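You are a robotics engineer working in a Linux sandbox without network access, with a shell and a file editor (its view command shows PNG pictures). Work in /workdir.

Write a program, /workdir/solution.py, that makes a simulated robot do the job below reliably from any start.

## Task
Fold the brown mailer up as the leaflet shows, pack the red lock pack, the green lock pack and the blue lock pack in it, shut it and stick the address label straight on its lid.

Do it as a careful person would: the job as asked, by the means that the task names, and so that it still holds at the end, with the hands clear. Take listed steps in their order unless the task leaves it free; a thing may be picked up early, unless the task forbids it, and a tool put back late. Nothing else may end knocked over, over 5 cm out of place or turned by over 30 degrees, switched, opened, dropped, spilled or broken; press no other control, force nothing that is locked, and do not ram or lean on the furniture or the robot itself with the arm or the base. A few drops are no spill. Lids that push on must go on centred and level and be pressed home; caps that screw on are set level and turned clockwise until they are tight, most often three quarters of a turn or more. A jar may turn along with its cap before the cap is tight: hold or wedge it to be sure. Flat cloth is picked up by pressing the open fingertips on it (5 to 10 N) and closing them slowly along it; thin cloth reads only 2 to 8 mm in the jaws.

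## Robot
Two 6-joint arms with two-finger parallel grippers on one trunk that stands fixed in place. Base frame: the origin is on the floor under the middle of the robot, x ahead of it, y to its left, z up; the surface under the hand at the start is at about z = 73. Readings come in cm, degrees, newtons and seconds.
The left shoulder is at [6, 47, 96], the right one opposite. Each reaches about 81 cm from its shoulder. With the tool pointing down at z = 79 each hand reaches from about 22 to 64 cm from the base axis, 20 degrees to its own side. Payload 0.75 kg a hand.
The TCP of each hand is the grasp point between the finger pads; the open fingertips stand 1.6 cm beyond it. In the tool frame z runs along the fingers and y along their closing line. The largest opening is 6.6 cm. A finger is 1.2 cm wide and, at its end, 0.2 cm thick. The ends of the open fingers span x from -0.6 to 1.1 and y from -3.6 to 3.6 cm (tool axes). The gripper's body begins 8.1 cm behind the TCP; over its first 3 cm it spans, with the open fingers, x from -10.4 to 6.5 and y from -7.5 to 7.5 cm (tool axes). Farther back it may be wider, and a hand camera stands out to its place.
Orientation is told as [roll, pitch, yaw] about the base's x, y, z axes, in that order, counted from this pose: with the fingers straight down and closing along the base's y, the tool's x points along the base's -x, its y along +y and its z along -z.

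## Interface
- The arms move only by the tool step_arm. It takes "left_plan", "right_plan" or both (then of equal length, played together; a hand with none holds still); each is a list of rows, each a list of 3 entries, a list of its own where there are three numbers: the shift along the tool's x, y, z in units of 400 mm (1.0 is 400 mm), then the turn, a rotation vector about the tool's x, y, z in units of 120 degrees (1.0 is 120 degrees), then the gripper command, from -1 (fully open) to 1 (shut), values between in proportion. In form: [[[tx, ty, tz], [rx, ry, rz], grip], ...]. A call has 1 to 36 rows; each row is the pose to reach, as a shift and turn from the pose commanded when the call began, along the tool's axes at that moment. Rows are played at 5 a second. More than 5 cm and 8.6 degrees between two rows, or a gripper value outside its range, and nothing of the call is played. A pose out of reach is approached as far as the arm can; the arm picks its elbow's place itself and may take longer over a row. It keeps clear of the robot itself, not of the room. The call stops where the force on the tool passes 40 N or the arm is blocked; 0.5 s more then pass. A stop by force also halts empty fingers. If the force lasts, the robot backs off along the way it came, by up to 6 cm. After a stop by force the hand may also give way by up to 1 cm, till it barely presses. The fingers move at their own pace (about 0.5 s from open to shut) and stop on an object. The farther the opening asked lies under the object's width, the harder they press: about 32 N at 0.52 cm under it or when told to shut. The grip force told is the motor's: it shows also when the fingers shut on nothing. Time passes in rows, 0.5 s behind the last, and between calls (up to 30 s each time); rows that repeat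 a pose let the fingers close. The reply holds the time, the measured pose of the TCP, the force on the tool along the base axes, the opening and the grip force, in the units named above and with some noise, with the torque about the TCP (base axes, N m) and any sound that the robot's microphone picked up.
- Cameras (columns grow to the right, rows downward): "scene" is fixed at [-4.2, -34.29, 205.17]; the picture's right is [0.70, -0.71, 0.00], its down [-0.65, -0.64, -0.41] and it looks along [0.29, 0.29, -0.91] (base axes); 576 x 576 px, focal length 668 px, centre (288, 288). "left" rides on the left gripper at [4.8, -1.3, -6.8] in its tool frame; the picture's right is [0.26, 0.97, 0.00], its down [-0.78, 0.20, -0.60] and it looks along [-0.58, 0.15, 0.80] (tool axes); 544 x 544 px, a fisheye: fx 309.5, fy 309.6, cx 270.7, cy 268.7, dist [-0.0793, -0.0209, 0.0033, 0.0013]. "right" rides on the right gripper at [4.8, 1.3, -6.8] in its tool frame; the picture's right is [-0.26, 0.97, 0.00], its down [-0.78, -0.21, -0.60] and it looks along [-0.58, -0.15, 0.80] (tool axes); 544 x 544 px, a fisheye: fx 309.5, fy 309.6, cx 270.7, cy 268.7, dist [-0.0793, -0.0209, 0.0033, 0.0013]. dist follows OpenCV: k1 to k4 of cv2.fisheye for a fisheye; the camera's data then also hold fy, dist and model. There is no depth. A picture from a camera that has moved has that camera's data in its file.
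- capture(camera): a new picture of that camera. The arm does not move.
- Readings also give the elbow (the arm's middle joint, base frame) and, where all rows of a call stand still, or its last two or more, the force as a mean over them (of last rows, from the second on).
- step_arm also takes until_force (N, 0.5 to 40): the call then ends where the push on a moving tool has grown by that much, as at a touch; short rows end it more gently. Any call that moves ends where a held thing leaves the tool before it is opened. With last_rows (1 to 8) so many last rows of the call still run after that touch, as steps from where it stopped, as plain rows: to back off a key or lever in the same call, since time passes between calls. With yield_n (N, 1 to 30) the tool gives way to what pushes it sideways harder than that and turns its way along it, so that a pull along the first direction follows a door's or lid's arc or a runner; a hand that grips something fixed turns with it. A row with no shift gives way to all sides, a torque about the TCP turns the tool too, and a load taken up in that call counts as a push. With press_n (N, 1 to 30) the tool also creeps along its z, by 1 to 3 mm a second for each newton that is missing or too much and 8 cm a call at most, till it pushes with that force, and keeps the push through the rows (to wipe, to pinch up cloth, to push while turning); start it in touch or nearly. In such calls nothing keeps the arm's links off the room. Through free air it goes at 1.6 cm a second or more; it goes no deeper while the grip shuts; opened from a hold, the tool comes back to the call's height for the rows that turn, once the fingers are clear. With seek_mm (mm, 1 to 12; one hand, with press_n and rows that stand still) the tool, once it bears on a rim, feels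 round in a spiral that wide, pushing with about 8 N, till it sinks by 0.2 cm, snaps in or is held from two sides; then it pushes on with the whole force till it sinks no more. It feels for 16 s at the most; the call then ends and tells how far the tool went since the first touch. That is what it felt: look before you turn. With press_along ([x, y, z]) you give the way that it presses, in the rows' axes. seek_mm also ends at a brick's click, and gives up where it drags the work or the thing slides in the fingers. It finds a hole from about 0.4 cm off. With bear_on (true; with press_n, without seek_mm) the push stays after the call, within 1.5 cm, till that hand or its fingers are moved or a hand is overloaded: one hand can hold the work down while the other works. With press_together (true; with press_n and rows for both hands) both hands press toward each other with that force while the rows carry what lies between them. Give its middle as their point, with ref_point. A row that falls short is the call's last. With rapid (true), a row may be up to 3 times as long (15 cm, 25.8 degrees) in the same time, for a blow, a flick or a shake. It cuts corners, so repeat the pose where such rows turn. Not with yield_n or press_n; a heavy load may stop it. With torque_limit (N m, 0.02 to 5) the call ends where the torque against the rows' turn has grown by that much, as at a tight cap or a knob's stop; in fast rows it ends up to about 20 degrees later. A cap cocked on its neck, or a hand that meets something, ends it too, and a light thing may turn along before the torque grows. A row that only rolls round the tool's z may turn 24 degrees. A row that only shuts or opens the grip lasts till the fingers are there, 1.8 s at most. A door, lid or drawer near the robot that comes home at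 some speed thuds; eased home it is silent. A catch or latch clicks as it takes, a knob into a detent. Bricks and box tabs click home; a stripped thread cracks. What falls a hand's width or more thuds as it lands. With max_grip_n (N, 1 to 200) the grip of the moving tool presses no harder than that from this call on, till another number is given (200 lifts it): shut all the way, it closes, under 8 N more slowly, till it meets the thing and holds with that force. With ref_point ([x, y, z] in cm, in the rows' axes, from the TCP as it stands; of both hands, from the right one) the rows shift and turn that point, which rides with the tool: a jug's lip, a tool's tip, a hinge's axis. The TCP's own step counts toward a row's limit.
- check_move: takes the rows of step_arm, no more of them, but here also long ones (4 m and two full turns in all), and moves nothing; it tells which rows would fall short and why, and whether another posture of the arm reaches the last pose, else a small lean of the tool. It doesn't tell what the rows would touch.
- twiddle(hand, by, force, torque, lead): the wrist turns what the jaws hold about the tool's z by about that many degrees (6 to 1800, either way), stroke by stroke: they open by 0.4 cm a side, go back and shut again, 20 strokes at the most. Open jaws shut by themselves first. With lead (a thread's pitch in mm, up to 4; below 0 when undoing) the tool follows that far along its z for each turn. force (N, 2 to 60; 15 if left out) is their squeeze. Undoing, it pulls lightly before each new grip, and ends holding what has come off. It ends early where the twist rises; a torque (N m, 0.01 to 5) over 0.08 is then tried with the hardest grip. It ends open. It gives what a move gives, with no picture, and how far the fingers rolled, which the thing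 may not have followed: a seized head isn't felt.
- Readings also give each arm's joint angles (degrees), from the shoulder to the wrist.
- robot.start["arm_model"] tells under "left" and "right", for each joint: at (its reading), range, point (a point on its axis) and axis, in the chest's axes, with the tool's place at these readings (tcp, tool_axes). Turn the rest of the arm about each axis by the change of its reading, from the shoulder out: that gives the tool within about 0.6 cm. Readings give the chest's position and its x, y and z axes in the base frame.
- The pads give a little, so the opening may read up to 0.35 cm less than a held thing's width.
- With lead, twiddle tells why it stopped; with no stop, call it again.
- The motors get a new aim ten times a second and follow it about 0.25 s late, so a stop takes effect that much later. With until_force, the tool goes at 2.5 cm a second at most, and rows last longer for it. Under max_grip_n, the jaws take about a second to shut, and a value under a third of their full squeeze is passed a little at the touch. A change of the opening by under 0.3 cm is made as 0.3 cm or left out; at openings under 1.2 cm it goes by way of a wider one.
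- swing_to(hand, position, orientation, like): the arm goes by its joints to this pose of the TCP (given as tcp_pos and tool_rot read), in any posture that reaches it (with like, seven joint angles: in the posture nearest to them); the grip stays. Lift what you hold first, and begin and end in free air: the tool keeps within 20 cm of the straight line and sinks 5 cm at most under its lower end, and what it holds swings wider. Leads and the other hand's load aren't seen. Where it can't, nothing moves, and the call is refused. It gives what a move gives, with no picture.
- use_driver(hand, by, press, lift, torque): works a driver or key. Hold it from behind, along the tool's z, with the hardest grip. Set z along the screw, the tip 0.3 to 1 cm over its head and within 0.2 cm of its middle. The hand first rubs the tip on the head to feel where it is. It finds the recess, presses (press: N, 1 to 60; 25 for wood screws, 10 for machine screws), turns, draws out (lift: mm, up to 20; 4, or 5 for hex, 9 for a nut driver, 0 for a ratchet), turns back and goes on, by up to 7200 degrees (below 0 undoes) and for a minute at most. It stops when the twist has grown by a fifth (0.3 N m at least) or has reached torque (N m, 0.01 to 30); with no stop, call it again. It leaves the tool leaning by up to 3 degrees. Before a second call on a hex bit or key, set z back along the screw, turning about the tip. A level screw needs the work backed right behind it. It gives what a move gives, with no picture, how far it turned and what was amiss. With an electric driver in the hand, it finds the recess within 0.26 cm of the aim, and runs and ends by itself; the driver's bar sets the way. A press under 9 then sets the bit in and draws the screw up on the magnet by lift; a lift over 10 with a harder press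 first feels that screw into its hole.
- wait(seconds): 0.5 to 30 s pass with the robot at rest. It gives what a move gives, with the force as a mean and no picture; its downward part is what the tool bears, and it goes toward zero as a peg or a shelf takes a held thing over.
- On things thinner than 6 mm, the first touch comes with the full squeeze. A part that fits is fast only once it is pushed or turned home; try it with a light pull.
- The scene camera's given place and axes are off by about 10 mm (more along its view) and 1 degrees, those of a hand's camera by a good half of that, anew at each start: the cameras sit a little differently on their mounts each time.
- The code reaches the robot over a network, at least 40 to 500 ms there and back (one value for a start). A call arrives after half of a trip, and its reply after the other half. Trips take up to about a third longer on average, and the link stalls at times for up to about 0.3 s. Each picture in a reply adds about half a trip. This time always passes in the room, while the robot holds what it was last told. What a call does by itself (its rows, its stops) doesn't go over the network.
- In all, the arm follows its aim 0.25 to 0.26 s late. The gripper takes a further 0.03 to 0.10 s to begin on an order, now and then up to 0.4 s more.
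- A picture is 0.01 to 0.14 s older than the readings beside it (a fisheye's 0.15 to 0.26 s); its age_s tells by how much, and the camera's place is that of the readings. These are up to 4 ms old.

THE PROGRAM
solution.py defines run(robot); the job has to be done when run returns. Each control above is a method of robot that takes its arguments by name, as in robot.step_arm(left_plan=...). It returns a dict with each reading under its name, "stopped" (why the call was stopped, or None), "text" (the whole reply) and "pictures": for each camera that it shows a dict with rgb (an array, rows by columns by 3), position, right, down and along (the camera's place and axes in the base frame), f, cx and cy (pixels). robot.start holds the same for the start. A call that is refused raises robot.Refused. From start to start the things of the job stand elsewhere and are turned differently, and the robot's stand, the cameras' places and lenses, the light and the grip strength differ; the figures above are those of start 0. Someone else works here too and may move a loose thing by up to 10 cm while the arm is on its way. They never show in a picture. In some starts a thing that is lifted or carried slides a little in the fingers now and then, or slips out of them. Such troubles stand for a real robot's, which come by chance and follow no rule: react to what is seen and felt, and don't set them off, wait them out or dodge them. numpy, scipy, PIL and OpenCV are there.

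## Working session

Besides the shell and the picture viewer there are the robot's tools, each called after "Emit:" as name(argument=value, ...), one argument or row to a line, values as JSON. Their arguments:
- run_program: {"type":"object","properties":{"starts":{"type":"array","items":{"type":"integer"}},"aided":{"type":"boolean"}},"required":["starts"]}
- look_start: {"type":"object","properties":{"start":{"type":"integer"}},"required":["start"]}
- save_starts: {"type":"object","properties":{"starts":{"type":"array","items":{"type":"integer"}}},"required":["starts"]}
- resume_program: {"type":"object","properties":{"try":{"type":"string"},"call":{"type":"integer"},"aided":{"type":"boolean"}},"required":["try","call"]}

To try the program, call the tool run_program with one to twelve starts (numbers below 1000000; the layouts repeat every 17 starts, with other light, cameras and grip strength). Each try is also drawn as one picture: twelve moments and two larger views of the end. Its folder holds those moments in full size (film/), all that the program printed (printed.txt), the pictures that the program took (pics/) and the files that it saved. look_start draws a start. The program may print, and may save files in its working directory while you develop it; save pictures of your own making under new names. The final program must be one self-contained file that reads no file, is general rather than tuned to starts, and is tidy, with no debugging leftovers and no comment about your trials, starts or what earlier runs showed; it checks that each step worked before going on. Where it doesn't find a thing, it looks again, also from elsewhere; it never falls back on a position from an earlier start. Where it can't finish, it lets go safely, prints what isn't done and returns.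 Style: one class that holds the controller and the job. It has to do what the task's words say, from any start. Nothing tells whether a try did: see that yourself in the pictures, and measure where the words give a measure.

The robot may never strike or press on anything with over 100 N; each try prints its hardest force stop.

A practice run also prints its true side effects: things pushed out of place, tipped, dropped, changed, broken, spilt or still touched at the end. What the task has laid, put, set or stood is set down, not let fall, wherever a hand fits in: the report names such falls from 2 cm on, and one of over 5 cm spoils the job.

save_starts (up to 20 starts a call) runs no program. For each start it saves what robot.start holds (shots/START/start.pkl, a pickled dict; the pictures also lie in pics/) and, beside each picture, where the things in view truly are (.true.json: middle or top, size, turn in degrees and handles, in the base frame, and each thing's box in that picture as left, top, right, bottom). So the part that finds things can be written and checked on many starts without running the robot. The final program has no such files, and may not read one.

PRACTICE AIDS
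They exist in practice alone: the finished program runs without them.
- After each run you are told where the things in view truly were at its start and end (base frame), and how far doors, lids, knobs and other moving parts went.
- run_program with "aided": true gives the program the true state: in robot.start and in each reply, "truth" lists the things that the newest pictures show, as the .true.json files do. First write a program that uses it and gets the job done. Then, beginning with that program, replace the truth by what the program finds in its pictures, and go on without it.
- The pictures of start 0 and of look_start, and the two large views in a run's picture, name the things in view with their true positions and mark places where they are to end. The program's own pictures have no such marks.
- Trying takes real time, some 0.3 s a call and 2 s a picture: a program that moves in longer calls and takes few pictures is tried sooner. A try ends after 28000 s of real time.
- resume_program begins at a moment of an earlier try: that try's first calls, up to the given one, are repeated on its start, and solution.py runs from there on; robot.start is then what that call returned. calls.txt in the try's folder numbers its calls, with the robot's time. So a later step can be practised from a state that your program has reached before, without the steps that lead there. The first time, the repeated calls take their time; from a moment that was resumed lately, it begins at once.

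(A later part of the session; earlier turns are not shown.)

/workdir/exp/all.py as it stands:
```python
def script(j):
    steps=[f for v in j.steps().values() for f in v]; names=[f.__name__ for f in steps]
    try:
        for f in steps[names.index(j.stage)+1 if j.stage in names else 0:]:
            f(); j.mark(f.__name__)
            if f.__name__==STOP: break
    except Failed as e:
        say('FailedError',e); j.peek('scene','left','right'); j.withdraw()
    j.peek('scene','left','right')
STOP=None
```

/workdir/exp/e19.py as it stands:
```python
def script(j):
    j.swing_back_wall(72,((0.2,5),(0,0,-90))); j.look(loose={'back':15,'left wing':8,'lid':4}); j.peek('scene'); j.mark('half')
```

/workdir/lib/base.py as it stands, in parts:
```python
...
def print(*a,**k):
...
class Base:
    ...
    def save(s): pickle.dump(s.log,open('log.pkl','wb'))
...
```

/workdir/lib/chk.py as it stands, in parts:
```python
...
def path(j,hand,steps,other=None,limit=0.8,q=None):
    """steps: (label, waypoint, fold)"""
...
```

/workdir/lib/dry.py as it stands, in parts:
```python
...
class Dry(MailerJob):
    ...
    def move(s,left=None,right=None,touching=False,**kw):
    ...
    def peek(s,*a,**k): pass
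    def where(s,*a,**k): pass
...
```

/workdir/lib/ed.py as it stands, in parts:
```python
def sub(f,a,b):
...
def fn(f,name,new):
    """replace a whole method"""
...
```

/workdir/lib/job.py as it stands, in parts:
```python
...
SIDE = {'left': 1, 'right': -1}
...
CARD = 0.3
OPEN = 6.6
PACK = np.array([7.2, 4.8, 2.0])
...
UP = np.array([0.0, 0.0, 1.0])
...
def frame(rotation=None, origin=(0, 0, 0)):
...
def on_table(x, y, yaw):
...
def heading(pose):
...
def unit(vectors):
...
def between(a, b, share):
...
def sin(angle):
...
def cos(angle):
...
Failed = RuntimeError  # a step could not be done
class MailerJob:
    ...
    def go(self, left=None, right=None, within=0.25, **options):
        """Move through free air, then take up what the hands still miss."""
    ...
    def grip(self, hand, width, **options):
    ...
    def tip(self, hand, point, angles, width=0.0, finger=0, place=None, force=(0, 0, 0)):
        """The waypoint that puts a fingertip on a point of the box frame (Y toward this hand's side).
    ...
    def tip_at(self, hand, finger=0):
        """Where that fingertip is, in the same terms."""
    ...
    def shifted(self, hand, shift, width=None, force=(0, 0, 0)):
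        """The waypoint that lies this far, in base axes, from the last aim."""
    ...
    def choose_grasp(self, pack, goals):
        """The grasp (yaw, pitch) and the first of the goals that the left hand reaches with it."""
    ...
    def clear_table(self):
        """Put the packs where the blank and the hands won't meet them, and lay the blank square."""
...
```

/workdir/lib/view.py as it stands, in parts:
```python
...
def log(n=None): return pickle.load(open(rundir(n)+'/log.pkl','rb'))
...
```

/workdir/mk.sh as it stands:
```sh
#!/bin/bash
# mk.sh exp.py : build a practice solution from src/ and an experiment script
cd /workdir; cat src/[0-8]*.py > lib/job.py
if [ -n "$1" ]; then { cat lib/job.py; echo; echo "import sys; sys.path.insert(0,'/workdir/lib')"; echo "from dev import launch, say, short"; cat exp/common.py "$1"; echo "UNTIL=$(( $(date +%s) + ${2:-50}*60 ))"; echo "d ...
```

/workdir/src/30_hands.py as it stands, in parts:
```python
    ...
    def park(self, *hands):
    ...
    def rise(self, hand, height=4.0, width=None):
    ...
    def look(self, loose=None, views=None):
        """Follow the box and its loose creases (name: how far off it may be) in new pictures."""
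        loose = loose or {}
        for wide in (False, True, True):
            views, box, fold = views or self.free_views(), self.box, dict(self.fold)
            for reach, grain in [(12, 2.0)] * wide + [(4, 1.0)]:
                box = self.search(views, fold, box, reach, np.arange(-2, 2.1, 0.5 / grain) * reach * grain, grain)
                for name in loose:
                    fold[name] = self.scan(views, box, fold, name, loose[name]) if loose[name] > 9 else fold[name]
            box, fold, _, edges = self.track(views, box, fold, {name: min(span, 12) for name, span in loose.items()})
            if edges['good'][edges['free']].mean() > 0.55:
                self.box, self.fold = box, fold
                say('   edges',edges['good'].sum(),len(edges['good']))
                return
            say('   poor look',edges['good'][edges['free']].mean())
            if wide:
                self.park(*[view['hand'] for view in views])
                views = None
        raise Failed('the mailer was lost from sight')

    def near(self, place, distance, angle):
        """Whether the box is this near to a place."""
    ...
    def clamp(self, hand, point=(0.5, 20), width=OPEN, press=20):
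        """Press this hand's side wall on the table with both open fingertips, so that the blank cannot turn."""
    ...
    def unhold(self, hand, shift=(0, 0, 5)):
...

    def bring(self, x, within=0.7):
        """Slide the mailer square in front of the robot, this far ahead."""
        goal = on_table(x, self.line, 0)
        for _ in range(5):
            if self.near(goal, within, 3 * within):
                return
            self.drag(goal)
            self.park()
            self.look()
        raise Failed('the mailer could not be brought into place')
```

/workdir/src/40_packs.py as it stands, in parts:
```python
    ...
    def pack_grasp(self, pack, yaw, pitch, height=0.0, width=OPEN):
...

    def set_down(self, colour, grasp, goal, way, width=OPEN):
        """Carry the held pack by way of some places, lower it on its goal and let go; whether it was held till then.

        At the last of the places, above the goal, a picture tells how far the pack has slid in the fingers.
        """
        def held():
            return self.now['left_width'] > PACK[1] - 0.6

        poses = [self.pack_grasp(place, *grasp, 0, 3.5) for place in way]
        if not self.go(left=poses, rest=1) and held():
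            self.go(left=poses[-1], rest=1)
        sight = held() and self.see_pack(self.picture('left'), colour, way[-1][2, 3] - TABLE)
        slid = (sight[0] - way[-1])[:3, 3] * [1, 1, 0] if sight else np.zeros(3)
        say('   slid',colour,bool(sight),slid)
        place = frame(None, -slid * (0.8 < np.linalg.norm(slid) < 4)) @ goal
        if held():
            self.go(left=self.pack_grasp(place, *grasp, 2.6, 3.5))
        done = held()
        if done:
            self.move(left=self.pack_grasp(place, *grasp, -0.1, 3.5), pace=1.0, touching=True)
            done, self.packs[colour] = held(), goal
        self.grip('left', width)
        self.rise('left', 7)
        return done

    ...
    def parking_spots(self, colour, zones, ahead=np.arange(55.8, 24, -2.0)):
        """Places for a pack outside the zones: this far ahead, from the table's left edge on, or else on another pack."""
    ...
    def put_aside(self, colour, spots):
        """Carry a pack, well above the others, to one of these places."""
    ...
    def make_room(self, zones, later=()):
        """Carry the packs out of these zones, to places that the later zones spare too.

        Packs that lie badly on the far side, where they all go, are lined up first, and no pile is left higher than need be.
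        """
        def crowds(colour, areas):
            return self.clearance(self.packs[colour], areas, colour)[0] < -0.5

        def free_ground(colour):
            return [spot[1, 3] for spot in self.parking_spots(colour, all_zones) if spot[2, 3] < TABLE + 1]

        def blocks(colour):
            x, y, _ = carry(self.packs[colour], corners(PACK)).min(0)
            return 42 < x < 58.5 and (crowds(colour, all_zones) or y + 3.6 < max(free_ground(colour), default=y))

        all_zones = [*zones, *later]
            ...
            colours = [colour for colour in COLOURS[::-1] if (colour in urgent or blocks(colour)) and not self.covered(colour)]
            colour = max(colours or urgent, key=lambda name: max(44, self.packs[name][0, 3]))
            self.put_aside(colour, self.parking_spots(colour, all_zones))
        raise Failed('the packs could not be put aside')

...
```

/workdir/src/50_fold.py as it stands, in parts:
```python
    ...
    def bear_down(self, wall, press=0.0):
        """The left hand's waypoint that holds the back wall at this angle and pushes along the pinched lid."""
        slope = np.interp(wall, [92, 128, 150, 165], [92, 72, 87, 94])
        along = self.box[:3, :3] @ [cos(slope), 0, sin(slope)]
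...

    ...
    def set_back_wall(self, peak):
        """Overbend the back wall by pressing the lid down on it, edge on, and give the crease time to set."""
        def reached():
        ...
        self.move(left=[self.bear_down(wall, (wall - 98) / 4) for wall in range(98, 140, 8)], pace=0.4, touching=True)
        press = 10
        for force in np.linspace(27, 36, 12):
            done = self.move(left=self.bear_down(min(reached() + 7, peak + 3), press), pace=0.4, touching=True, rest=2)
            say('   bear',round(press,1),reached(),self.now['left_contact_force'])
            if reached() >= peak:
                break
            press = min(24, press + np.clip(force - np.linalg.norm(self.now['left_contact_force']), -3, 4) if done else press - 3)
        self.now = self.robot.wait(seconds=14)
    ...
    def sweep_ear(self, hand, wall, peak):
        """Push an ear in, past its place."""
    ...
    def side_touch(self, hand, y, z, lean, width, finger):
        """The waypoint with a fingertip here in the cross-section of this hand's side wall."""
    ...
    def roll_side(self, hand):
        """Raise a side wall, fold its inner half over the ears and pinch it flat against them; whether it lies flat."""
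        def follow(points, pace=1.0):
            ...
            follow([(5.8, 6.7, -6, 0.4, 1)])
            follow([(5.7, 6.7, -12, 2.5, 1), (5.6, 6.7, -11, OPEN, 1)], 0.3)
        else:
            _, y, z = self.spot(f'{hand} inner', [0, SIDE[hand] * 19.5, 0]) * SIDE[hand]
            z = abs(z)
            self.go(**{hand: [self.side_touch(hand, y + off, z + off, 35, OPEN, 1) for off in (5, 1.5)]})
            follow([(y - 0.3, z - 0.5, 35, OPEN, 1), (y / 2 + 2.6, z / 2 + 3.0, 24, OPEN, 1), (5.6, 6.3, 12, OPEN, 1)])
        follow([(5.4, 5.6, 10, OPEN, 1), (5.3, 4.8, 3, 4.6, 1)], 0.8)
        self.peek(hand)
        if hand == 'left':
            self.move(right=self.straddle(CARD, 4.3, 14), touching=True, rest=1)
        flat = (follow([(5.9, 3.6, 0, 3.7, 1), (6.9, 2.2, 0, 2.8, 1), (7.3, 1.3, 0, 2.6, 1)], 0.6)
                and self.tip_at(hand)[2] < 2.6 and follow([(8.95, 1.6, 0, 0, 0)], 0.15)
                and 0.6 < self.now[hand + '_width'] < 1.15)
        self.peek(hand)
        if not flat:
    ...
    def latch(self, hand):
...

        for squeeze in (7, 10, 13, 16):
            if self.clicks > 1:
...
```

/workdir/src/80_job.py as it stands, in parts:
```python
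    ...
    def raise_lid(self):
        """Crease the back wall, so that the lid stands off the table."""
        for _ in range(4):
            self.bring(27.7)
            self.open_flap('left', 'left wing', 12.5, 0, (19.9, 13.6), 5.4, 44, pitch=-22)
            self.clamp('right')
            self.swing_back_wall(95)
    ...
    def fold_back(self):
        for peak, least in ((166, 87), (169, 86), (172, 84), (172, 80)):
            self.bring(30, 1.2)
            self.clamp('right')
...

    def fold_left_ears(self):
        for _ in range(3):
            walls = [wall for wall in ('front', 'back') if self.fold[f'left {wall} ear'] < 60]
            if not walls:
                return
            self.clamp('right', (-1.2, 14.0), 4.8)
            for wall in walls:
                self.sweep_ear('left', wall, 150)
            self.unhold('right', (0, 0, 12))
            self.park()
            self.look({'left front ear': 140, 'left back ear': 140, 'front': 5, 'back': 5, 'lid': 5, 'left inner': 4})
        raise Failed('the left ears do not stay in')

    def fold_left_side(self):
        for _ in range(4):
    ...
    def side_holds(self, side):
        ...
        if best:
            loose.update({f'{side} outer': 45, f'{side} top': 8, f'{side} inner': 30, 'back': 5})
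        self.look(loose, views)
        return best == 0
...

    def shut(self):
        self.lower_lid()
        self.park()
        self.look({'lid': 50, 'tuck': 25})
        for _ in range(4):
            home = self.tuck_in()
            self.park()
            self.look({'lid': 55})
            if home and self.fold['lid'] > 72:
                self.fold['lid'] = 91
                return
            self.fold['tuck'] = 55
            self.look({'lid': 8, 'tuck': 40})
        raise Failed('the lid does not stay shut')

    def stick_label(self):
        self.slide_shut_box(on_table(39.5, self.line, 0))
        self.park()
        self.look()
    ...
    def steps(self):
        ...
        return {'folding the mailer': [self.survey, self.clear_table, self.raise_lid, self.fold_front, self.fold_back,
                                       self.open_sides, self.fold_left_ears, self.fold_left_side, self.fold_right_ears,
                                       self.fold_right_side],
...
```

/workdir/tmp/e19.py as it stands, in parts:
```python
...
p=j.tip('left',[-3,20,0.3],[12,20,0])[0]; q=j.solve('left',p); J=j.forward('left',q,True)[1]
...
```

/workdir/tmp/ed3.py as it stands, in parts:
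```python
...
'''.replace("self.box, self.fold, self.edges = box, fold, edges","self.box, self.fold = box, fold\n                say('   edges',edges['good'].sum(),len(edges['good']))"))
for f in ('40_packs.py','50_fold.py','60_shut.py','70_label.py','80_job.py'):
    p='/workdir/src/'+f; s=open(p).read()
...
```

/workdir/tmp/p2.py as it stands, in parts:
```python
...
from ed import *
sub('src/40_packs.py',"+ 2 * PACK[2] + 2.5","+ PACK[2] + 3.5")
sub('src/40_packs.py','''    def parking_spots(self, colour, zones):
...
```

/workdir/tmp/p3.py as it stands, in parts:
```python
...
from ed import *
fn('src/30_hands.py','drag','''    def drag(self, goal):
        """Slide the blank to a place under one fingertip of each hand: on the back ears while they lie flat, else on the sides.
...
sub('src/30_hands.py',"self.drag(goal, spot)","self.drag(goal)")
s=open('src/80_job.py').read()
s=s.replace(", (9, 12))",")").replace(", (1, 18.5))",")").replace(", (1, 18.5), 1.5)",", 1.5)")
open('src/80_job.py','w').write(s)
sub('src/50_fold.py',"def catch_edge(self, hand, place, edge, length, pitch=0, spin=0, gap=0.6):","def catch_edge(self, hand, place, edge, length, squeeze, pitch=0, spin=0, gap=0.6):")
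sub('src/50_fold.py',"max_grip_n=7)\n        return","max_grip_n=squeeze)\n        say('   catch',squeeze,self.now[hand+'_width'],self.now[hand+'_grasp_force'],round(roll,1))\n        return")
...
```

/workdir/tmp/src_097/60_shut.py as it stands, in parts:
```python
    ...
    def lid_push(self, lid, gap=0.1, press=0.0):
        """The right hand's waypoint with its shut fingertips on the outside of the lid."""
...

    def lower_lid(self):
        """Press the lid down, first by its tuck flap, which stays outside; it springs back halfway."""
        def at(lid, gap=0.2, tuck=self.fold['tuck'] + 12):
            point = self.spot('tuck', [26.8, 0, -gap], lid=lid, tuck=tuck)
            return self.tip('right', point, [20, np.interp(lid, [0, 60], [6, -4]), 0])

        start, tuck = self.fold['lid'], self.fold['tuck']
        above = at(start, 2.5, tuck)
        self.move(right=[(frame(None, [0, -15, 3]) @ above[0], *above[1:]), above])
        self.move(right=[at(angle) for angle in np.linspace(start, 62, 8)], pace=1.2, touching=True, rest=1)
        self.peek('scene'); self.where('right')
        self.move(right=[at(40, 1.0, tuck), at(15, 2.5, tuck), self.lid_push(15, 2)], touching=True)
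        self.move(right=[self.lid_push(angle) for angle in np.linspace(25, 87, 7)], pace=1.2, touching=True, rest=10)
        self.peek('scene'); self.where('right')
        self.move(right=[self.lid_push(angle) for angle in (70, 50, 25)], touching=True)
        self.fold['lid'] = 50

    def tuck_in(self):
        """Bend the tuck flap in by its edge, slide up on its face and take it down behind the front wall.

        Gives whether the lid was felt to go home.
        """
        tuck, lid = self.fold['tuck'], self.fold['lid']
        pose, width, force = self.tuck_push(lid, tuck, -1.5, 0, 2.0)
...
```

```bash
cd /workdir && python3 - <<'E'
import sys; sys.path.insert(0,'lib')
import view, numpy as np
from PIL import Image
L=view.log('98_49')
ims=[]
for i in (110,111):
    im=Image.fromarray(L[i]['pic']['rgb']).crop((150,130,380,360)).resize((690,690),Image.LANCZOS); ims.append(im)
W=Image.new('RGB',(1380,690)); [W.paste(m,(690*k,0)) for k,m in enumerate(ims)]; W.save('tmp/a.png')
E
for f in runs/09[5-8]*/out.txt runs/08[0-9]*/out.txt runs/09[0-4]*/out.txt; do awk '/== crease_lid/{p=1;n=0;next} p&&n<7{if($0~/pic|look/){s=$0; gsub(/[LR](top|inner|outer|front ear|back ear|wing) -?[0-9]+,? ?/,"",s); printf "%s ;", substr(s,1,90)}; n++} END{if(p)print FILENAME}' $f; done | cut -c1-330 | head -50
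```

```text
  pic91 : tuck 72, lid 59, front 90, | box 31.9 1.8 73.1 -1.0 tilt 0 ;  pic92 : lid 84, tuck 58, front 90, back 91, | box 31.8 1.7 73.1 -1.0 tilt 0 ;  look94 [31.5  1.5] -0.4 err [-0.1 -0.1  0.6] good 417/450 lid 50/49 tuck 60/58 ;runs/095_start19/out.txt
  pic95 : tuck 22, lid 62, front 90, back 91, | box 28.7 2.6 73.1 -4.0 tilt 0 ;  pic96 : lid 32, back 91, tuck 22 | box 23.6 3.2 73.1 -1.0 tilt 0 ;   poor look 0.19607843137254902 ;  look98 [23.7  3.2] -0.9 err [ 0.2  0.  -0.9] good 260/359 lid 33/31 tuck 23/22 ;runs/095_start22/out.txt
  pic88 : tuck 75, lid 60, front 90, | box 31.6 2.4 73.1 -3.0 tilt 0 ;  pic89 : lid 84, tuck 60, front 90, back 91 | box 31.5 2.5 73.1 -3.0 tilt 0 ;  look91 [31.7  2.3] -3.0 err [ 0.2 -0.1 -0. ] good 475/547 lid 50/49 tuck 59/59 ;runs/095_start29/out.txt
  pic103 : tuck 77, lid 57, front 90, | box 31.9 1.7 73.1 -2.0 tilt 0 ;  pic104 : lid 85, tuck 56, front 90, back 91, | box 31.8 1.7 73.1 -2.0 tilt 0 ;  look106 [32.   1.5] -1.6 err [ 0.3 -0.2  0.4] lid 51/50 tuck 52/55 ;runs/097_start42/out.txt
  pic105 : tuck 73, lid 60, front 90, | box 32.2 1.6 73.1 0.0 tilt 0 ;  pic106 : lid 85, tuck 52, front 90, back 91, | box 32.1 1.7 73.1 -1.0 tilt 0 ;  look108 [32.  2.] -0.5 err [0.  0.3 0.5] lid 50/49 tuck 54/52 ;runs/097_start48/out.txt
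  pic110 : tuck 84, front 90, lid 51, | box 32.7 -2.0 73.1 -4.0 tilt 0 ;  pic111 : front 90, tuck 64, lid 20, | box 36.4 -2.1 73.1 -3.0 tilt 0 ;  look113 [36.7 -2.5] -2.3 err [ 0.2 -0.3 -0.3] lid 12/11 tuck 54/54 ;runs/098_start49/out.txt
  pic54 : front 90, lid 4, back 91, tuck 19, | box 26.3 -2.1 73.1 -4.0 tilt 0 ;runs/093_start1/out.txt
  pic89 : tuck 77, front 90, lid 58, | box 32.5 2.0 73.1 -3.0 tilt 0 ;  pic90 : lid 86, tuck 56, front 90, back 91, | box 32.3 2.1 73.1 -3.0 tilt 0 ;  look92 [31.9  1.6] -3.1 err [-0.2 -0.3 -0.1] good 423/495 lid 51/50 tuck 57/55 ;runs/094_start30/out.txt
```

View /workdir/tmp/a.png

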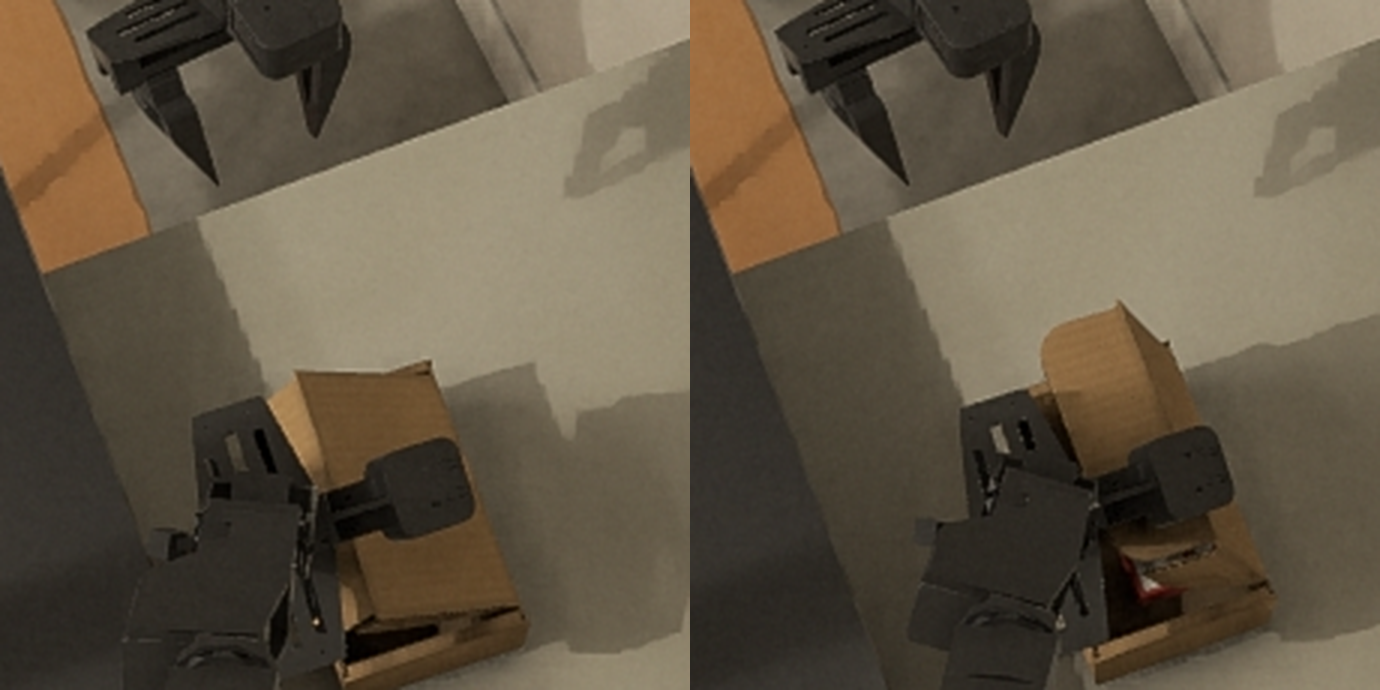

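```bash
cd /workdir && cp -r src tmp/src_098 && cat tmp/e19.py tmp/e15.py tmp/e18.py lib/dry.py lib/ed.py
```

```text
import sys; sys.path.insert(0,'/workdir/lib')
import dry
from dry import *
j=dry.start('97_48','fold_front',1.0)
print(j.chain['left']['limits'])
for x,y in ((28.5,1),(29.5,1),(31,1),(29.5,-2)):
  j.box=on_table(x,y,0); print(x,y)
  for w in (92,110,128,140,150,160,170,175):
    p=j.bear_down(w)[0]; q=j.solve('left',p); P=j.hand_points(p,0)
    print('  ',w,q.round(0),np.round(apart(j.forward('left',q),p),1),'platform',np.maximum(P[:,0]-18,P[:,2]-83.7).min().round(1),'low',(P[:,2].min()-73).round(1))
j.box=on_table(29.5,1,0)
p=j.tip('left',[-3,20,0.3],[12,20,0])[0]; q=j.solve('left',p); J=j.forward('left',q,True)[1]
r=1.6*p[:3,2]; Jt=J[:3]+np.cross(J[3:].T,r).T
C=Jt@np.diag(np.radians(1/STIFFNESS))@Jt.T; print(C[2]/C[2,2],C[2,2],q.round(),j.strain('left',p,0))
import sys,json,glob,time; sys.path.insert(0,'/workdir/lib')
import dry
from dry import *
for s in range(17):
    j=dry.start('95_22','survey')
    T={t['name']:t for f in glob.glob(f'/workdir/shots/{s}/pics/*.true.json') for t in (lambda d:d if isinstance(d,list) else d.get('things',d))(json.load(open(f)))}
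    j.packs={c:on_table(*T[c+' lock pack']['centre'][:2],T[c+' lock pack']['yaw']+90) for c in COLOURS}
    b=T['brown mailer']; j.box=on_table(*b['centre'][:2],b['yaw']+90)
    j.leftmost=max(p[1,3] for p in j.packs.values()); j.line=min(1,j.leftmost-19.5); out=[]
    def put(c,spots):
        g,goal=j.choose_grasp(j.packs[c],spots); st=[round(j.strain('left',j.pack_grasp(p,*g)[0]),1) for p in (j.packs[c],goal)]
        lf=[round(float(np.minimum(P[:,0]-60.5-0.3*(P[:,2]-73),20-P[:,1]).max()),1) for p in (j.packs[c],goal) for P in [j.hand_points(j.pack_grasp(p,*g)[0])]]
        out.append(f"{c[0]}{j.packs[c][:2,3].round().astype(int)}>{goal[:3,3].round(1)}{heading(goal):.0f} {g} st{max(st)} lf{max(lf)}"); j.packs[c]=goal
    j.put_aside=put; j.park=lambda *a:None; j.bring=lambda *a:out.append('DRAG'); t0=time.time()
    try: j.clear_table()
    except Exception as e: print("EXC",e)
    print(s,round(j.leftmost),'|'.join(out),'stay',[(c[0],*p[:2,3].round().astype(int).tolist()) for c,p in j.packs.items() if not any(o[0]==c[0] for o in out)],round(time.time()-t0,1))
import sys; sys.path.insert(0,'/workdir/lib')
import dry
from dry import *
for run in ('97_48','97_43'):
  for mark,x in (('raise_lid',37.5),('fold_front',29.5),('fold_back',37.5)):
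    j=dry.start(run,mark,1.5); j.piles=True; j.all=True
    print(run,mark,j.box[:2,3].round(1),{k:round(v) for k,v in j.fold.items() if abs(v)>3})
    j.drag(on_table(x,j.line,0)); j.park()
j=dry.start('97_48','fold_front',1.0); j.piles=True; j.all=True; j.box=on_table(29.5,1,0)
j.robot=type('R',(),{'wait':lambda s,seconds:j.now})(); j.clamp('right'); j.set_back_wall(166)
"""Dry run: a perfect follower that reports how near the hands come to the mailer in free moves."""
import sys; sys.path.insert(0,'/workdir/lib')
from chk import *
import builtins, copy, pickle
job.say=lambda *a: None; job.lab=lambda j: None
class Dry(MailerJob):
    def lead(s,hand,pose,force):
        c=super().lead(hand,pose,force); s.wanted.append((hand,s.aimed(hand),apart(s.aimed(hand),pose))); return c
    def move(s,left=None,right=None,touching=False,**kw):
        s.free=not touching; s.wanted=[]; f=sys._getframe(1)
        while f.f_code.co_name in('go','move','park','rise','unhold'): f=f.f_back
        s.caller=f'{f.f_code.co_name}:{f.f_lineno}'
        return super().move(left,right,touching=touching,**kw)
    def play(s,rows,resume=3,**kw):
        n=len(rows[0]); worst={}; last={}
        for i,(h,p,(d,a)) in enumerate(s.wanted):
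            w=rows[min(i//n,len(rows)-1)][h][1]; B=np.concatenate(s.hand_blocks(w)); P=carry(p,B)
            o=OTHER[h]; op=last.get(o) or (s.tool(o),s.width[o]); last[h]=(p,w)
            items=[('reach',0.15-d-a/5+s.limit),('table',P[B[:,2]<0,2].min()-73),('platform',np.maximum(P[:,0]-18,P[:,2]-83.7).min()-0.5),('hands',hand_gap(p,w,*op)-1)]
            if s.piles:
                HP=s.hand_points(p,w)
                for c,pk in s.packs.items():
                    q=np.abs(carry(inverse(pk),HP)-[0,0,1])-PACK/2; items.append(('pack '+c,float((np.linalg.norm(np.maximum(q,0),axis=1)+np.minimum(q.max(1),0)).min())-1))
                items.append(('leaflet',float(np.maximum(60.5+0.3*(HP[:,2]-73)-HP[:,0],HP[:,1]-20).min())))
            if s.free or s.all: items+=list(clear(s,p,w,s.fold,limit=s.limit).items())
            for k,v in items:
                if v<s.limit and not(k.startswith('f+:') or k.startswith('f-:')) or (v<0 and k[:2] in('f+','f-')): worst[h[0]+' '+k]=round(float(min(v,worst.get(h[0]+' '+k,9))),1)
        if worst: print('  ',s.caller,'free' if s.free else 'touch',worst)
        s.wanted=[]
        for h in rows[0]:
            s.width[h]=rows[-1][h][1]; P=s.forward(h,s.aim[h]); q=np.array(s.now[h+'_joint angles'],float); q[JOINTS]=s.aim[h]
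            s.now.update({h+'_tcp_pos':P[:3,3],h+'_tool_rot':Rotation.from_matrix(P[:3,:3]@DOWN).as_euler('xyz',degrees=True),h+'_joint angles':q,h+'_width':max(s.width[h],s.thick)})
        s.now['text']=''; return True
    def peek(s,*a,**k): pass
    def where(s,*a,**k): pass
    def picture(s,h): return None
    def look(s,*a,**k): return None
    def see_pack(s,view,colour,level=0): return s.packs[colour],1
def start(run,mark,limit=1.0):
    d=view.rundir(run); M={m[2]['stage']:m for m in pickle.load(open(d+'/marks.pkl','rb'))}
    j=Dry.__new__(Dry); j.prepare_blank(); j.swing=np.eye(4); j.piles=False; j.clicks=0; j.__dict__.update(copy.deepcopy(M[mark][2])); j.now=dict(view.log(run)[0]['now'])
    j.limit=limit; j.all=False; j.thick=0; j.wanted=[]; j.free=False; j.caller=''
    j.play([{h:(None,j.width[h]) for h in SIDE}]); return j
def sub(f,a,b):
    f='/workdir/src/'+f.split('/')[-1]; s=open(f).read(); assert s.count(a)==1,(f,s.count(a),a); open(f,'w').write(s.replace(a,b))
def fn(f,name,new):
    """replace a whole method"""
    import re
    f='/workdir/src/'+f.split('/')[-1]; s=open(f).read()
    m=re.search(r'(    @staticmethod\n)?    def '+name+r'\(.*?(?=\n    def |\n    @|\n    # ---|\Z)',s,re.S); assert m,name
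    open(f,'w').write(s[:m.start()]+(new.strip('\n')+'\n' if new else '')+s[m.end()+(0 if new else 1):])
```

```bash
cd /workdir && cat > tmp/ed1.py <<'E'
import sys; sys.path.insert(0,'/workdir/lib')
from ed import *
fn('30_hands.py','drag','''
    def drag(self, goal, press):
        """Slide the blank to a place under one fingertip of each hand; False if they dug in."""
        def at(hand, share, height, force=(0, 0, 0)):
            return self.tip(hand, [*spot, height], [0, 0, 0], place=between(start, goal, share))[0], 0.0, np.array(force, float)

        spot, start, ways = (9, 12) if self.fold['back'] < 15 else (1, 18.5), self.box, {}
        self.move(**{hand: [at(hand, 0, height) for height in (6, 1.2)] for hand in SIDE})
        self.move(**{hand: [at(hand, 0, CARD, -force * UP) for force in (0, 10)] for hand in SIDE}, pace=1.0, touching=True)
        for hand in SIDE:
            card, along = self.tip_at(hand)[2], unit((at(hand, 1, 0)[0] - at(hand, 0, 0)[0])[:3, 3])
            ways[hand] = [at(hand, share, card, 6 * along - press * UP) for share in (0, 0.33, 0.67, 1)]
        say('   touch',[round(self.tip_at(h)[2],2) for h in SIDE],[self.now[h+'_contact_force'] for h in SIDE])
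        done = self.move(**ways, pace=1.2, touching=True)
        say('   drag',press,[round(self.tip_at(h)[2],2) for h in SIDE],[self.now[h+'_contact_force'] for h in SIDE])
        self.box = goal if done else between(start, goal, 0.5)
        self.move(**{hand: [self.shifted(hand, z * UP) for z in (0.5, 6)] for hand in SIDE}, touching=True)
        return done
''')
fn('30_hands.py','bring','''
    def bring(self, x, within=0.7):
        """Slide the mailer square in front of the robot, this far ahead."""
        goal, press = on_table(x, self.line, 0), 8
        for _ in range(7):
            if self.near(goal, within, 3 * within):
                return
            done = self.drag(goal, press)
            self.park()
            self.look({'back': 12, 'lid': 12} if self.fold['back'] > 15 else {})
            press += 2 if done else -2
        raise Failed('the mailer could not be brought into place')
''')
sub('30_hands.py','''        for wide in (False, True, True):
            views, box, fold''','''        for wide, least in ((False, 0.55), (True, 0.55), (True, 0.48)):
            views, box, fold''')
sub('30_hands.py',"mean() > 0.55:","mean() > least:")
sub('30_hands.py','''            if wide:
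                self.park(''','''            loose = {'back': 12, 'lid': 12, **loose}
            if wide:
                self.park(''')
fn('40_packs.py','set_down','''
    def set_down(self, colour, grasp, goal, way, width=OPEN):
        """Carry the held pack by way of some places, lower it on its goal and let go; whether it was held till then."""
        def held():
            return self.now['left_width'] > PACK[1] - 0.6

        poses = [self.pack_grasp(place, *grasp, 0, 3.5) for place in way] + [self.pack_grasp(goal, *grasp, 2.6, 3.5)]
        if not self.go(left=poses) and held():
            self.go(left=poses[-2:])
        done = held()
        if done:
            self.move(left=self.pack_grasp(goal, *grasp, -0.1, 3.5), pace=1.0, touching=True)
            done, self.packs[colour] = held(), goal
        self.grip('left', width)
        self.rise('left', 7)
        return done
''')
sub('40_packs.py','''            colour = max(colours or urgent, key=lambda name: max(44, self.packs[name][0, 3]))
            self.put_aside(colour, self.parking_spots(colour, all_zones))
''','''            spots = {colour: self.parking_spots(colour, all_zones) for colour in colours or urgent}
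            colour = max(spots, key=lambda name: (len(spots[name]) > 0, max(44, self.packs[name][0, 3])))
            self.put_aside(colour, spots[colour] or self.parking_spots(colour, zones))
''')
sub('50_fold.py',"[92, 128, 150, 165], [92, 72, 87, 94]","[92, 128, 150, 156, 166], [92, 74, 88, 92, 101]")
sub('50_fold.py','''        press = 10
        for force in np.linspace(27, 36, 12):
            done = self.move(left=self.bear_down(min(reached() + 7, peak + 3), press), pace=0.4, touching=True, rest=2)
''','''        self.move(left=self.bear_down(148, 12), pace=0.4, touching=True)
        press = 16
        for force in np.linspace(30, 37, 16):
            done = self.move(left=self.bear_down(min(reached() + 4, peak + 3), press), pace=0.4, touching=True, rest=2)
''')
sub('50_fold.py',"press = min(24, press + np.clip(force - np.linalg.norm(self.now['left_contact_force']), -3, 4) if done else press - 3)",
"press = min(29, press + np.clip(0.6 * (force - np.linalg.norm(self.now['left_contact_force'])), -3, 3) if done else press - 3)")
sub('80_job.py',"self.bring(30, 1.2)","self.bring(31, 1.0)")
fn('80_job.py','fold_left_ears','''
    def fold_left_ears(self):
        for peak in (150, 158, 164, 164):
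            walls = [wall for wall in ('back', 'front') if self.fold[f'left {wall} ear'] < 68]
            if not walls:
                return
            self.clamp('right', (-1.2, 14.0), 4.8)
            for wall in walls:
                self.sweep_ear('left', wall, peak)
            self.unhold('right', (0, 0, 12))
            self.park()
            self.look({'left front ear': 140, 'left back ear': 140, 'front': 5, 'back': 5, 'lid': 5, 'left inner': 4})
        raise Failed('the left ears do not stay in')
''')
sub('80_job.py','''        for _ in range(4):
            if self.fold['left inner'] < 10:
''','''        for _ in range(4):
            self.fold_left_ears()
            if self.fold['left inner'] < 10:
''')
sub('80_job.py',"self.fold_left_ears, self.fold_left_side","self.fold_left_ears, self.fold_left_side")
sub('80_job.py',"""            loose.update({f'{side} outer': 45, f'{side} top': 8, f'{side} inner': 30, 'back': 5})
""","""            loose.update({f'{side} outer': 45, f'{side} top': 35, f'{side} inner': 30, 'back': 5})
        if best == 2:
            loose.update({f'{side} front ear': 30, f'{side} back ear': 30})
""")
sub('50_fold.py','''            _, y, z = self.spot(f'{hand} inner', [0, SIDE[hand] * 19.5, 0]) * SIDE[hand]
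            z = abs(z)
            self.go(**{hand: [self.side_touch(hand, y + off, z + off, 35, OPEN, 1) for off in (5, 1.5)]})
            follow([(y - 0.3, z - 0.5, 35, OPEN, 1), (y / 2 + 2.6, z / 2 + 3.0, 24, OPEN, 1), (5.6, 6.3, 12, OPEN, 1)])
        follow([(5.4, 5.6, 10, OPEN, 1), (5.3, 4.8, 3, 4.6, 1)], 0.8)
''','''            arc = [(9.33 + 5.4 * cos(angle), CARD / 2 + 5.4 * sin(angle), np.interp(angle, [40, 86], [52, 25]), OPEN, -1)
                   for angle in np.linspace(self.fold[f'{hand} outer'] - 18, 86, 5)]
            self.go(**{hand: [self.side_touch(hand, arc[0][0] + off, arc[0][1] + off, *arc[0][2:]) for off in (5, 0)]})
            follow(arc + [(9.7, 5.4, 16, 4.6, -1)])
        follow([(5.3, 4.8, 3, 4.6, 1)], 0.8)
''')
sub('50_fold.py','''(5.6, 6.7, -11, OPEN, 1)], 0.3)
''','''(5.6, 6.7, -11, OPEN, 1)], 0.3)
            follow([(5.4, 5.6, 10, OPEN, 1)], 0.8)
''')
sub('50_fold.py','''        flat = (follow([(5.9, 3.6, 0, 3.7, 1), (6.9, 2.2, 0, 2.8, 1), (7.3, 1.3, 0, 2.6, 1)], 0.6)
                and self.tip_at(hand)[2] < 2.6 and follow([(8.95, 1.6, 0, 0, 0)], 0.15)
                and 0.6 < self.now[hand + '_width'] < 1.15)
''','''        down, pinch = [(5.9, 3.6, 0, 3.7, 1), (6.9, 2.2, 0, 2.8, 1), (7.3, 1.3, 0, 2.6, 1)], [(8.95, 1.6, 0, 0, 0)]
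        if (follow(down, 0.6) or follow(down[1:], 0.6)) and self.tip_at(hand)[2] < 2.6 and not follow(pinch, 0.15):
            follow(pinch, 0.15)
        flat = 0.6 < self.now[hand + '_width'] < 1.15
''')
sub('50_fold.py',"(7, 10, 13, 16):","(7, 10, 13, 16, 16):")
fn('60_shut.py','lower_lid','''
    def lower_lid(self):
        """Press the lid down, by its tuck flap while it stands upright, else by its own face; it springs back halfway."""
        def on_tuck(lid, gap, tuck):
            point = self.spot('tuck', [26.5, 0, -gap], lid=lid, tuck=tuck)
            return self.tip('right', point, [20, np.interp(lid, [0, 60], [6, -4]), 0])

        start, tuck = self.fold['lid'], self.fold['tuck']
        if start < 10:
            above = on_tuck(start, 2.5, tuck)
            self.move(right=[(frame(None, [0, -15, 3]) @ above[0], *above[1:]), above])
            self.move(right=[on_tuck(angle, 0.2, tuck + 12) for angle in np.linspace(start, 62, 8)], pace=1.2, touching=True, rest=1)
            self.peek('scene'); self.where('right')
            self.move(right=[self.shifted('right', shift) for shift in ([0.5, 0, 4], [2, 0, 13])], pace=1.5, touching=True)
            self.fold['lid'] = 22
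        else:
            behind = self.lid_push(start, 2)
            self.move(right=[(frame(None, shift) @ behind[0], *behind[1:]) for shift in ([1, -12, 8], [1, 0, 7], [0, 0, 0])])
            self.move(right=[self.lid_push(angle) for angle in np.linspace(start + 5, 87, 7)], pace=1.2, touching=True, rest=10)
            self.peek('scene'); self.where('right')
            self.move(right=[self.lid_push(angle) for angle in (70, 50, 25)], touching=True)
            self.fold['lid'] = 50
''')
fn('80_job.py','shut','''
    def shut(self):
        for _ in range(8):
            if self.fold['lid'] < 38:
                self.lower_lid()
                self.park()
                self.look({'lid': 45, 'tuck': 25})
                continue
            home = self.tuck_in()
            self.park()
            self.look({'lid': 55})
            if home and self.fold['lid'] > 72:
                self.fold['lid'] = 91
                return
            self.fold['tuck'] = 55
            self.look({'lid': 8, 'tuck': 40})
        raise Failed('the lid does not stay shut')
''')
E
python3 tmp/ed1.py && ./mk.sh && sed -i 's/(28.5,1),(29.5,1),(31,1),(29.5,-2)/(30,1),(31,1),(32,1),(31,-2)/; s/(92,110,128,140,150,160,170,175)/(92,128,150,160,166,170,175)/' tmp/e19.py && python3 tmp/e19.py && cat > tmp/e20.py <<'E'
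import sys; sys.path.insert(0,'/workdir/lib')
import dry
from dry import *
R=lambda j:type('R',(),{'wait':lambda s,seconds:j.now})()
for x in (31,32):
    j=dry.start('97_48','fold_front',1.0); j.piles=True; j.all=False; j.box=on_table(x,1,0); print('back',x,{c:p[:3,3].round() for c,p in j.packs.items()})
    j.robot=R(j); j.clamp('right'); j.set_back_wall(166)
print('ears'); j=dry.start('98_47','open_sides',1.0); j.piles=True
j.clamp('right',(-1.2,14.0),4.8); j.sweep_ear('left','back',150); j.sweep_ear('left','front',150); j.park()
print('retry'); j=dry.start('98_35','fold_left_ears',1.0); j.fold.update({'left outer':50,'left top':48,'left inner':64,'left front ear':88,'left back ear':85}); j.roll_side('left')
print('lid'); j=dry.start('98_49','crease_lid',1.0); j.lower_lid(); j.park(); j.lower_lid(); j.park()
j=dry.start('98_49','crease_lid',1.0); j.fold['lid']=11; j.lower_lid(); j.park()
E
python3 tmp/e20.py
```

```text
[[-175.  175.]
 [-104.   70.]
 [   2.  178.]
 [-175.  175.]
 [-105.  126.]
 [-175.  175.]]
30 1
   92 [  37.   23.  118.   91.   39. -130.] [0. 0.] platform 9.6 low 12.0
   128 [  35.   28.  113.   83.   50. -112.] [0. 0.] platform 9.5 low 9.9
   150 [  41.   24.  125.  102.   40. -139.] [0. 0.] platform 5.2 low 8.8
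   160 [  44.   24.  130.  118.   37. -158.] [0. 0.] platform 3.2 low 7.8
   166 [  47.   25.  132.  130.   37. -172.] [0. 0.] platform 2.0 low 6.8
   170 [  47.   25.  132.  130.   38. -172.] [0.  0.3] platform 1.8 low 6.4
   175 [  47.   26.  132.  130.   38. -172.] [0.  0.9] platform 1.6 low 5.8
31 1
   92 [  36.   24.  116.   89.   40. -129.] [0. 0.] platform 10.6 low 12.0
   128 [  34.   29.  111.   81.   50. -111.] [0. 0.] platform 10.5 low 9.9
   150 [  40.   25.  123.  100.   40. -138.] [0. 0.] platform 6.2 low 8.8
   160 [  43.   25.  128.  115.   37. -156.] [0. 0.] platform 4.1 low 7.8
   166 [  46.   25.  131.  127.   37. -170.] [0. 0.] platform 2.8 low 6.8
   170 [  46.   26.  131.  128.   38. -171.] [0. 0.] platform 2.6 low 6.4
   175 [  46.   27.  131.  129.   38. -172.] [0.  0.2] platform 2.5 low 5.8
32 1
   92 [  35.   25.  114.   87.   41. -127.] [0. 0.] platform 11.5 low 12.0
   128 [  33.   30.  109.   80.   51. -109.] [0. 0.] platform 11.5 low 9.9
   150 [  39.   26.  121.   98.   41. -136.] [0. 0.] platform 7.2 low 8.8
   160 [  42.   25.  126.  113.   38. -154.] [0. 0.] platform 5.0 low 7.8
   166 [  44.   26.  129.  124.   37. -168.] [0. 0.] platform 3.6 low 6.8
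   170 [  45.   27.  129.  125.   38. -170.] [0. 0.] platform 3.5 low 6.4
   175 [  45.   28.  129.  127.   38. -171.] [0. 0.] platform 3.3 low 5.8
31 -2
   92 [  39.   26.  111.   89.   38. -125.] [0. 0.] platform 10.6 low 12.0
   128 [  37.   31.  107.   82.   48. -107.] [0. 0.] platform 10.5 low 9.9
   150 [  43.   27.  118.  101.   38. -134.] [0. 0.] platform 6.2 low 8.8
   160 [  47.   27.  123.  116.   35. -153.] [0. 0.] platform 4.1 low 7.8
   166 [  49.   27.  126.  129.   34. -168.] [0. 0.] platform 2.8 low 6.8
   170 [  50.   28.  126.  130.   35. -169.] [0. 0.] platform 2.6 low 6.4
   175 [  50.   29.  126.  131.   35. -170.] [0. 0.] platform 2.5 low 5.8
[ 0.4 -0.6  1. ] 0.04848850015015702 [ 38.  30. 119.  31.  44.  10.] 9.644145468396928e-07
back 31 {'green': array([56., 21., 75.]), 'blue': array([56., 21., 73.]), 'red': array([56., 14., 73.])}
back 32 {'green': array([56., 21., 75.]), 'blue': array([56., 21., 73.]), 'red': array([56., 14., 73.])}
   swing_back_wall:1241 free {'l pack green': 0.9}
   swing_back_wall:1244 touch {'l pack green': 0.9}
ears
   sweep_ear:1345 free {'l pack red': -0.4, 'l pack blue': -0.9, 'l pack green': -0.3, 'l leaflet': 0.7, 'l rail:Lwing': -0.3}
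   sweep_ear:1346 touch {'l pack red': -0.0, 'l pack green': -0.3, 'l pack blue': -0.9}
   sweep_ear:1345 free {'l platform': 1.0}
retry
lid
```

```bash
cd /workdir && python3 tmp/e15.py 2>&1 | cut -c1-330; cat runs/098_start41/out.txt | cut -c1-200; python3 - <<'E'
import sys; sys.path.insert(0,'/workdir/lib')
import dry
from dry import *
j=dry.start('98_41','survey'); print({c:(p[:2,3].round(1),round(heading(p))) for c,p in j.packs.items()},j.leftmost)
out=[]
def put(c,spots):
    g,goal=j.choose_grasp(j.packs[c],spots); print(c,goal[:3,3].round(1)); j.packs[c]=goal
j.put_aside=put; j.park=lambda *a:None; j.bring=lambda *a:print('DRAG'); j.clear_table()
E
```

```text
0 27 b[50 16]>[55.8 27.2 73. ]0 (180, 0) st0.0 lf-4.2|r[24 25]>[55.8 20.2 73. ]180 (0, 25) st0.0 lf-4.5|DRAG|g[34 27]>[55.8 13.2 73. ]0 (180, 0) st0.3 lf-1.1|DRAG stay [] 0.7
1 28 b[52 28]>[55.8 27.7 73. ]0 (180, 0) st0.0 lf-4.3|g[31 28]>[55.8 20.7 73. ]0 (180, 0) st0.0 lf-1.1|r[43 16]>[55.8 27.7 75. ]0 (180, 0) st0.0 lf-4.7|DRAG|DRAG stay [] 2.4
2 29 DRAG|g[52 22]>[55.8 28.6 73. ]0 (180, 0) st0.0 lf-4.5|b[36 29]>[55.8 21.6 73. ]0 (180, 0) st0.0 lf-1.1|r[39 19]>[55.8 14.6 73. ]0 (180, 0) st0.0 lf-1.1|DRAG stay [] 0.2
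3 21 b[57 14]>[55.8 20.9 73. ]180 (0, 12) st0.0 lf-1.0|g[29 21]>[55.8 13.9 73. ]0 (180, 0) st0.0 lf-1.1|r[32 11]>[55.8 20.9 75. ]180 (0, 0) st0.0 lf-1.7|DRAG|DRAG stay [] 1.9
4 27 b[46 15]>[55.8 26.7 73. ]0 (180, 0) st0.0 lf-3.7|g[38 25]>[55.8 19.7 73. ]0 (180, 0) st0.0 lf-1.1|DRAG|r[26 27]>[55.8 12.7 73. ]180 (0, 12) st0.0 lf-3.4|DRAG stay [] 0.7
5 31 b[48 22]>[55.8 31.  73. ]0 (0, 0) st0.0 lf-4.5|r[28 30]>[55.8 24.  73. ]180 (0, 0) st0.0 lf-1.1|DRAG|g[39 31]>[55.8 17.  73. ]0 (180, 0) st0.0 lf-1.1|DRAG stay [] 0.2
6 28 DRAG|g[60 28]>[55.8 28.5 73. ]180 (0, 25) st0.0 lf-5.0|b[52 14]>[55.8 21.5 73. ]0 (180, 0) st0.0 lf-0.8|r[33 27]>[55.8 14.5 73. ]0 (180, 0) st0.0 lf-1.1|DRAG stay [] 0.8
7 23 b[51 11]>[55.8 23.3 73. ]0 (180, 0) st0.0 lf-1.1|g[46 23]>[55.8 23.3 75. ]0 (180, 0) st0.0 lf-1.7|r[28 18]>[55.8 23.3 77. ]0 (180, 12) st0.0 lf-0.3|DRAG|r[56 23]>[55.8 16.3 73. ]0 (180, 0) st0.0 lf-1.1|DRAG stay [] 2.0
8 24 b[48 14]>[55.8 18.5 73. ]0 (180, 0) st0.0 lf-1.1|r[32 23]>[55.8 18.5 75. ]0 (180, 0) st0.0 lf-1.7|DRAG|DRAG stay [('g', 64, 24)] 0.7
9 26 b[57 16]>[55.8 25.9 73. ]0 (180, -25) st0.0 lf1.3|g[50 16]>[55.8 25.9 75. ]0 (180, 0) st0.0 lf-2.9|r[32 26]>[55.8 25.9 77. ]0 (180, 0) st0.0 lf-2.9|DRAG|r[56 26]>[55.8 18.9 73. ]0 (180, 0) st0.0 lf-1.1|DRAG stay [] 2.7
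10 18 r[28 18]>[55.8 13.2 73. ]180 (0, 12) st0.0 lf-3.4|DRAG|g[42 16]>[55.8 13.2 75. ]180 (0, 0) st0.1 lf-1.7|DRAG stay [('b', 64, 18)] 0.3
11 32 r[53 19]>[55.8 24.5 73. ]0 (180, 0) st0.0 lf-1.5|g[26 32]>[55.8 16.  73. ]0 (180, -35) st1.4 lf-4.6|DRAG|DRAG stay [('b', 58, 32)] 0.7
12 26 DRAG|b[52 18]>[55.8 26.5 73. ]0 (180, 0) st0.0 lf-3.3|g[41 25]>[55.8 19.5 73. ]0 (180, 0) st0.0 lf-1.1|r[30 26]>[55.8 26.5 75. ]0 (180, 0) st0.0 lf-3.5|DRAG stay [] 1.1
13 23 g[31 22]>[55.8 22.8 73. ]180 (0, 0) st0.0 lf-1.1|r[21 23]>[55.8 15.3 73. ]0 (180, -25) st5.1 lf-4.5|DRAG|b[41 22]>[55.8 22.8 75. ]180 (0, 0) st0.0 lf-1.7|DRAG stay [] 0.7
14 21 b[58 20]>[55.8 20.6 73. ]180 (0, 25) st0.0 lf-2.1|r[46 10]>[55.8 13.6 73. ]0 (180, 0) st0.1 lf-1.1|DRAG|g[41 21]>[55.8 20.6 75. ]180 (0, 0) st0.0 lf-1.7|DRAG stay [] 1.2
15 19 b[56 18]>[55.8 18.6 73. ]0 (180, 0) st0.0 lf0.8|g[46 19]>[55.8 18.6 75. ]0 (180, 0) st0.0 lf-1.7|r[27 17]>[55.8 18.6 77. ]0 (180, -35) st1.3 lf-5.8|DRAG|r[56 19]>[55.8 11.6 73. ]0 (180, -12) st0.0 lf-3.4|DRAG stay [] 2.7
16 25 g[52 20]>[55.8 25.1 73. ]0 (180, 0) st0.0 lf-2.1|b[38 21]>[55.8 18.1 73. ]0 (180, 0) st0.0 lf-1.1|r[26 25]>[55.8 25.1 75. ]0 (180, -12) st0.0 lf-4.0|DRAG|DRAG stay [] 1.3
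   calibrated [ 0.7 -0.2 -0.6  0.5 -0.4  0.3  0.3 -0.2] [1.  1.3 1.3 1.1 1.3 0.8 1.6 1.  0.5 0.8] {'left': array([-0.09,  0.41, -0.52, -0.8 , -0.27, -0.6 ]), 'right': array([ 1.  ,  0.36, -0.3 , -2.43
== survey @22 t=33.9 13:42
FailedError there is no room to put the blue pack aside
  pic15 :  | box 30.5 -5.2 73.1 37.0 tilt 0
   ?26 {'l reach': 1.4}
  pic18 :  | box 30.5 -5.2 73.1 37.0 tilt 0
end @30 t=42.2
{'red': (array([28.5, 18. ]), 169), 'green': (array([46.8, 23.4]), 13), 'blue': (array([51.2, 10.8]), 33)} 23.437661549917344
green [55.8 23.4 73. ]
blue [55.8 23.4 75. ]
red [55.8 23.4 77. ]
DRAG
red [55.8 16.4 73. ]
DRAG
```

```bash
cd /workdir && ./mk.sh exp/all.py 65 && python3 final.py tmp/final.py
```

```text
(no output)
```

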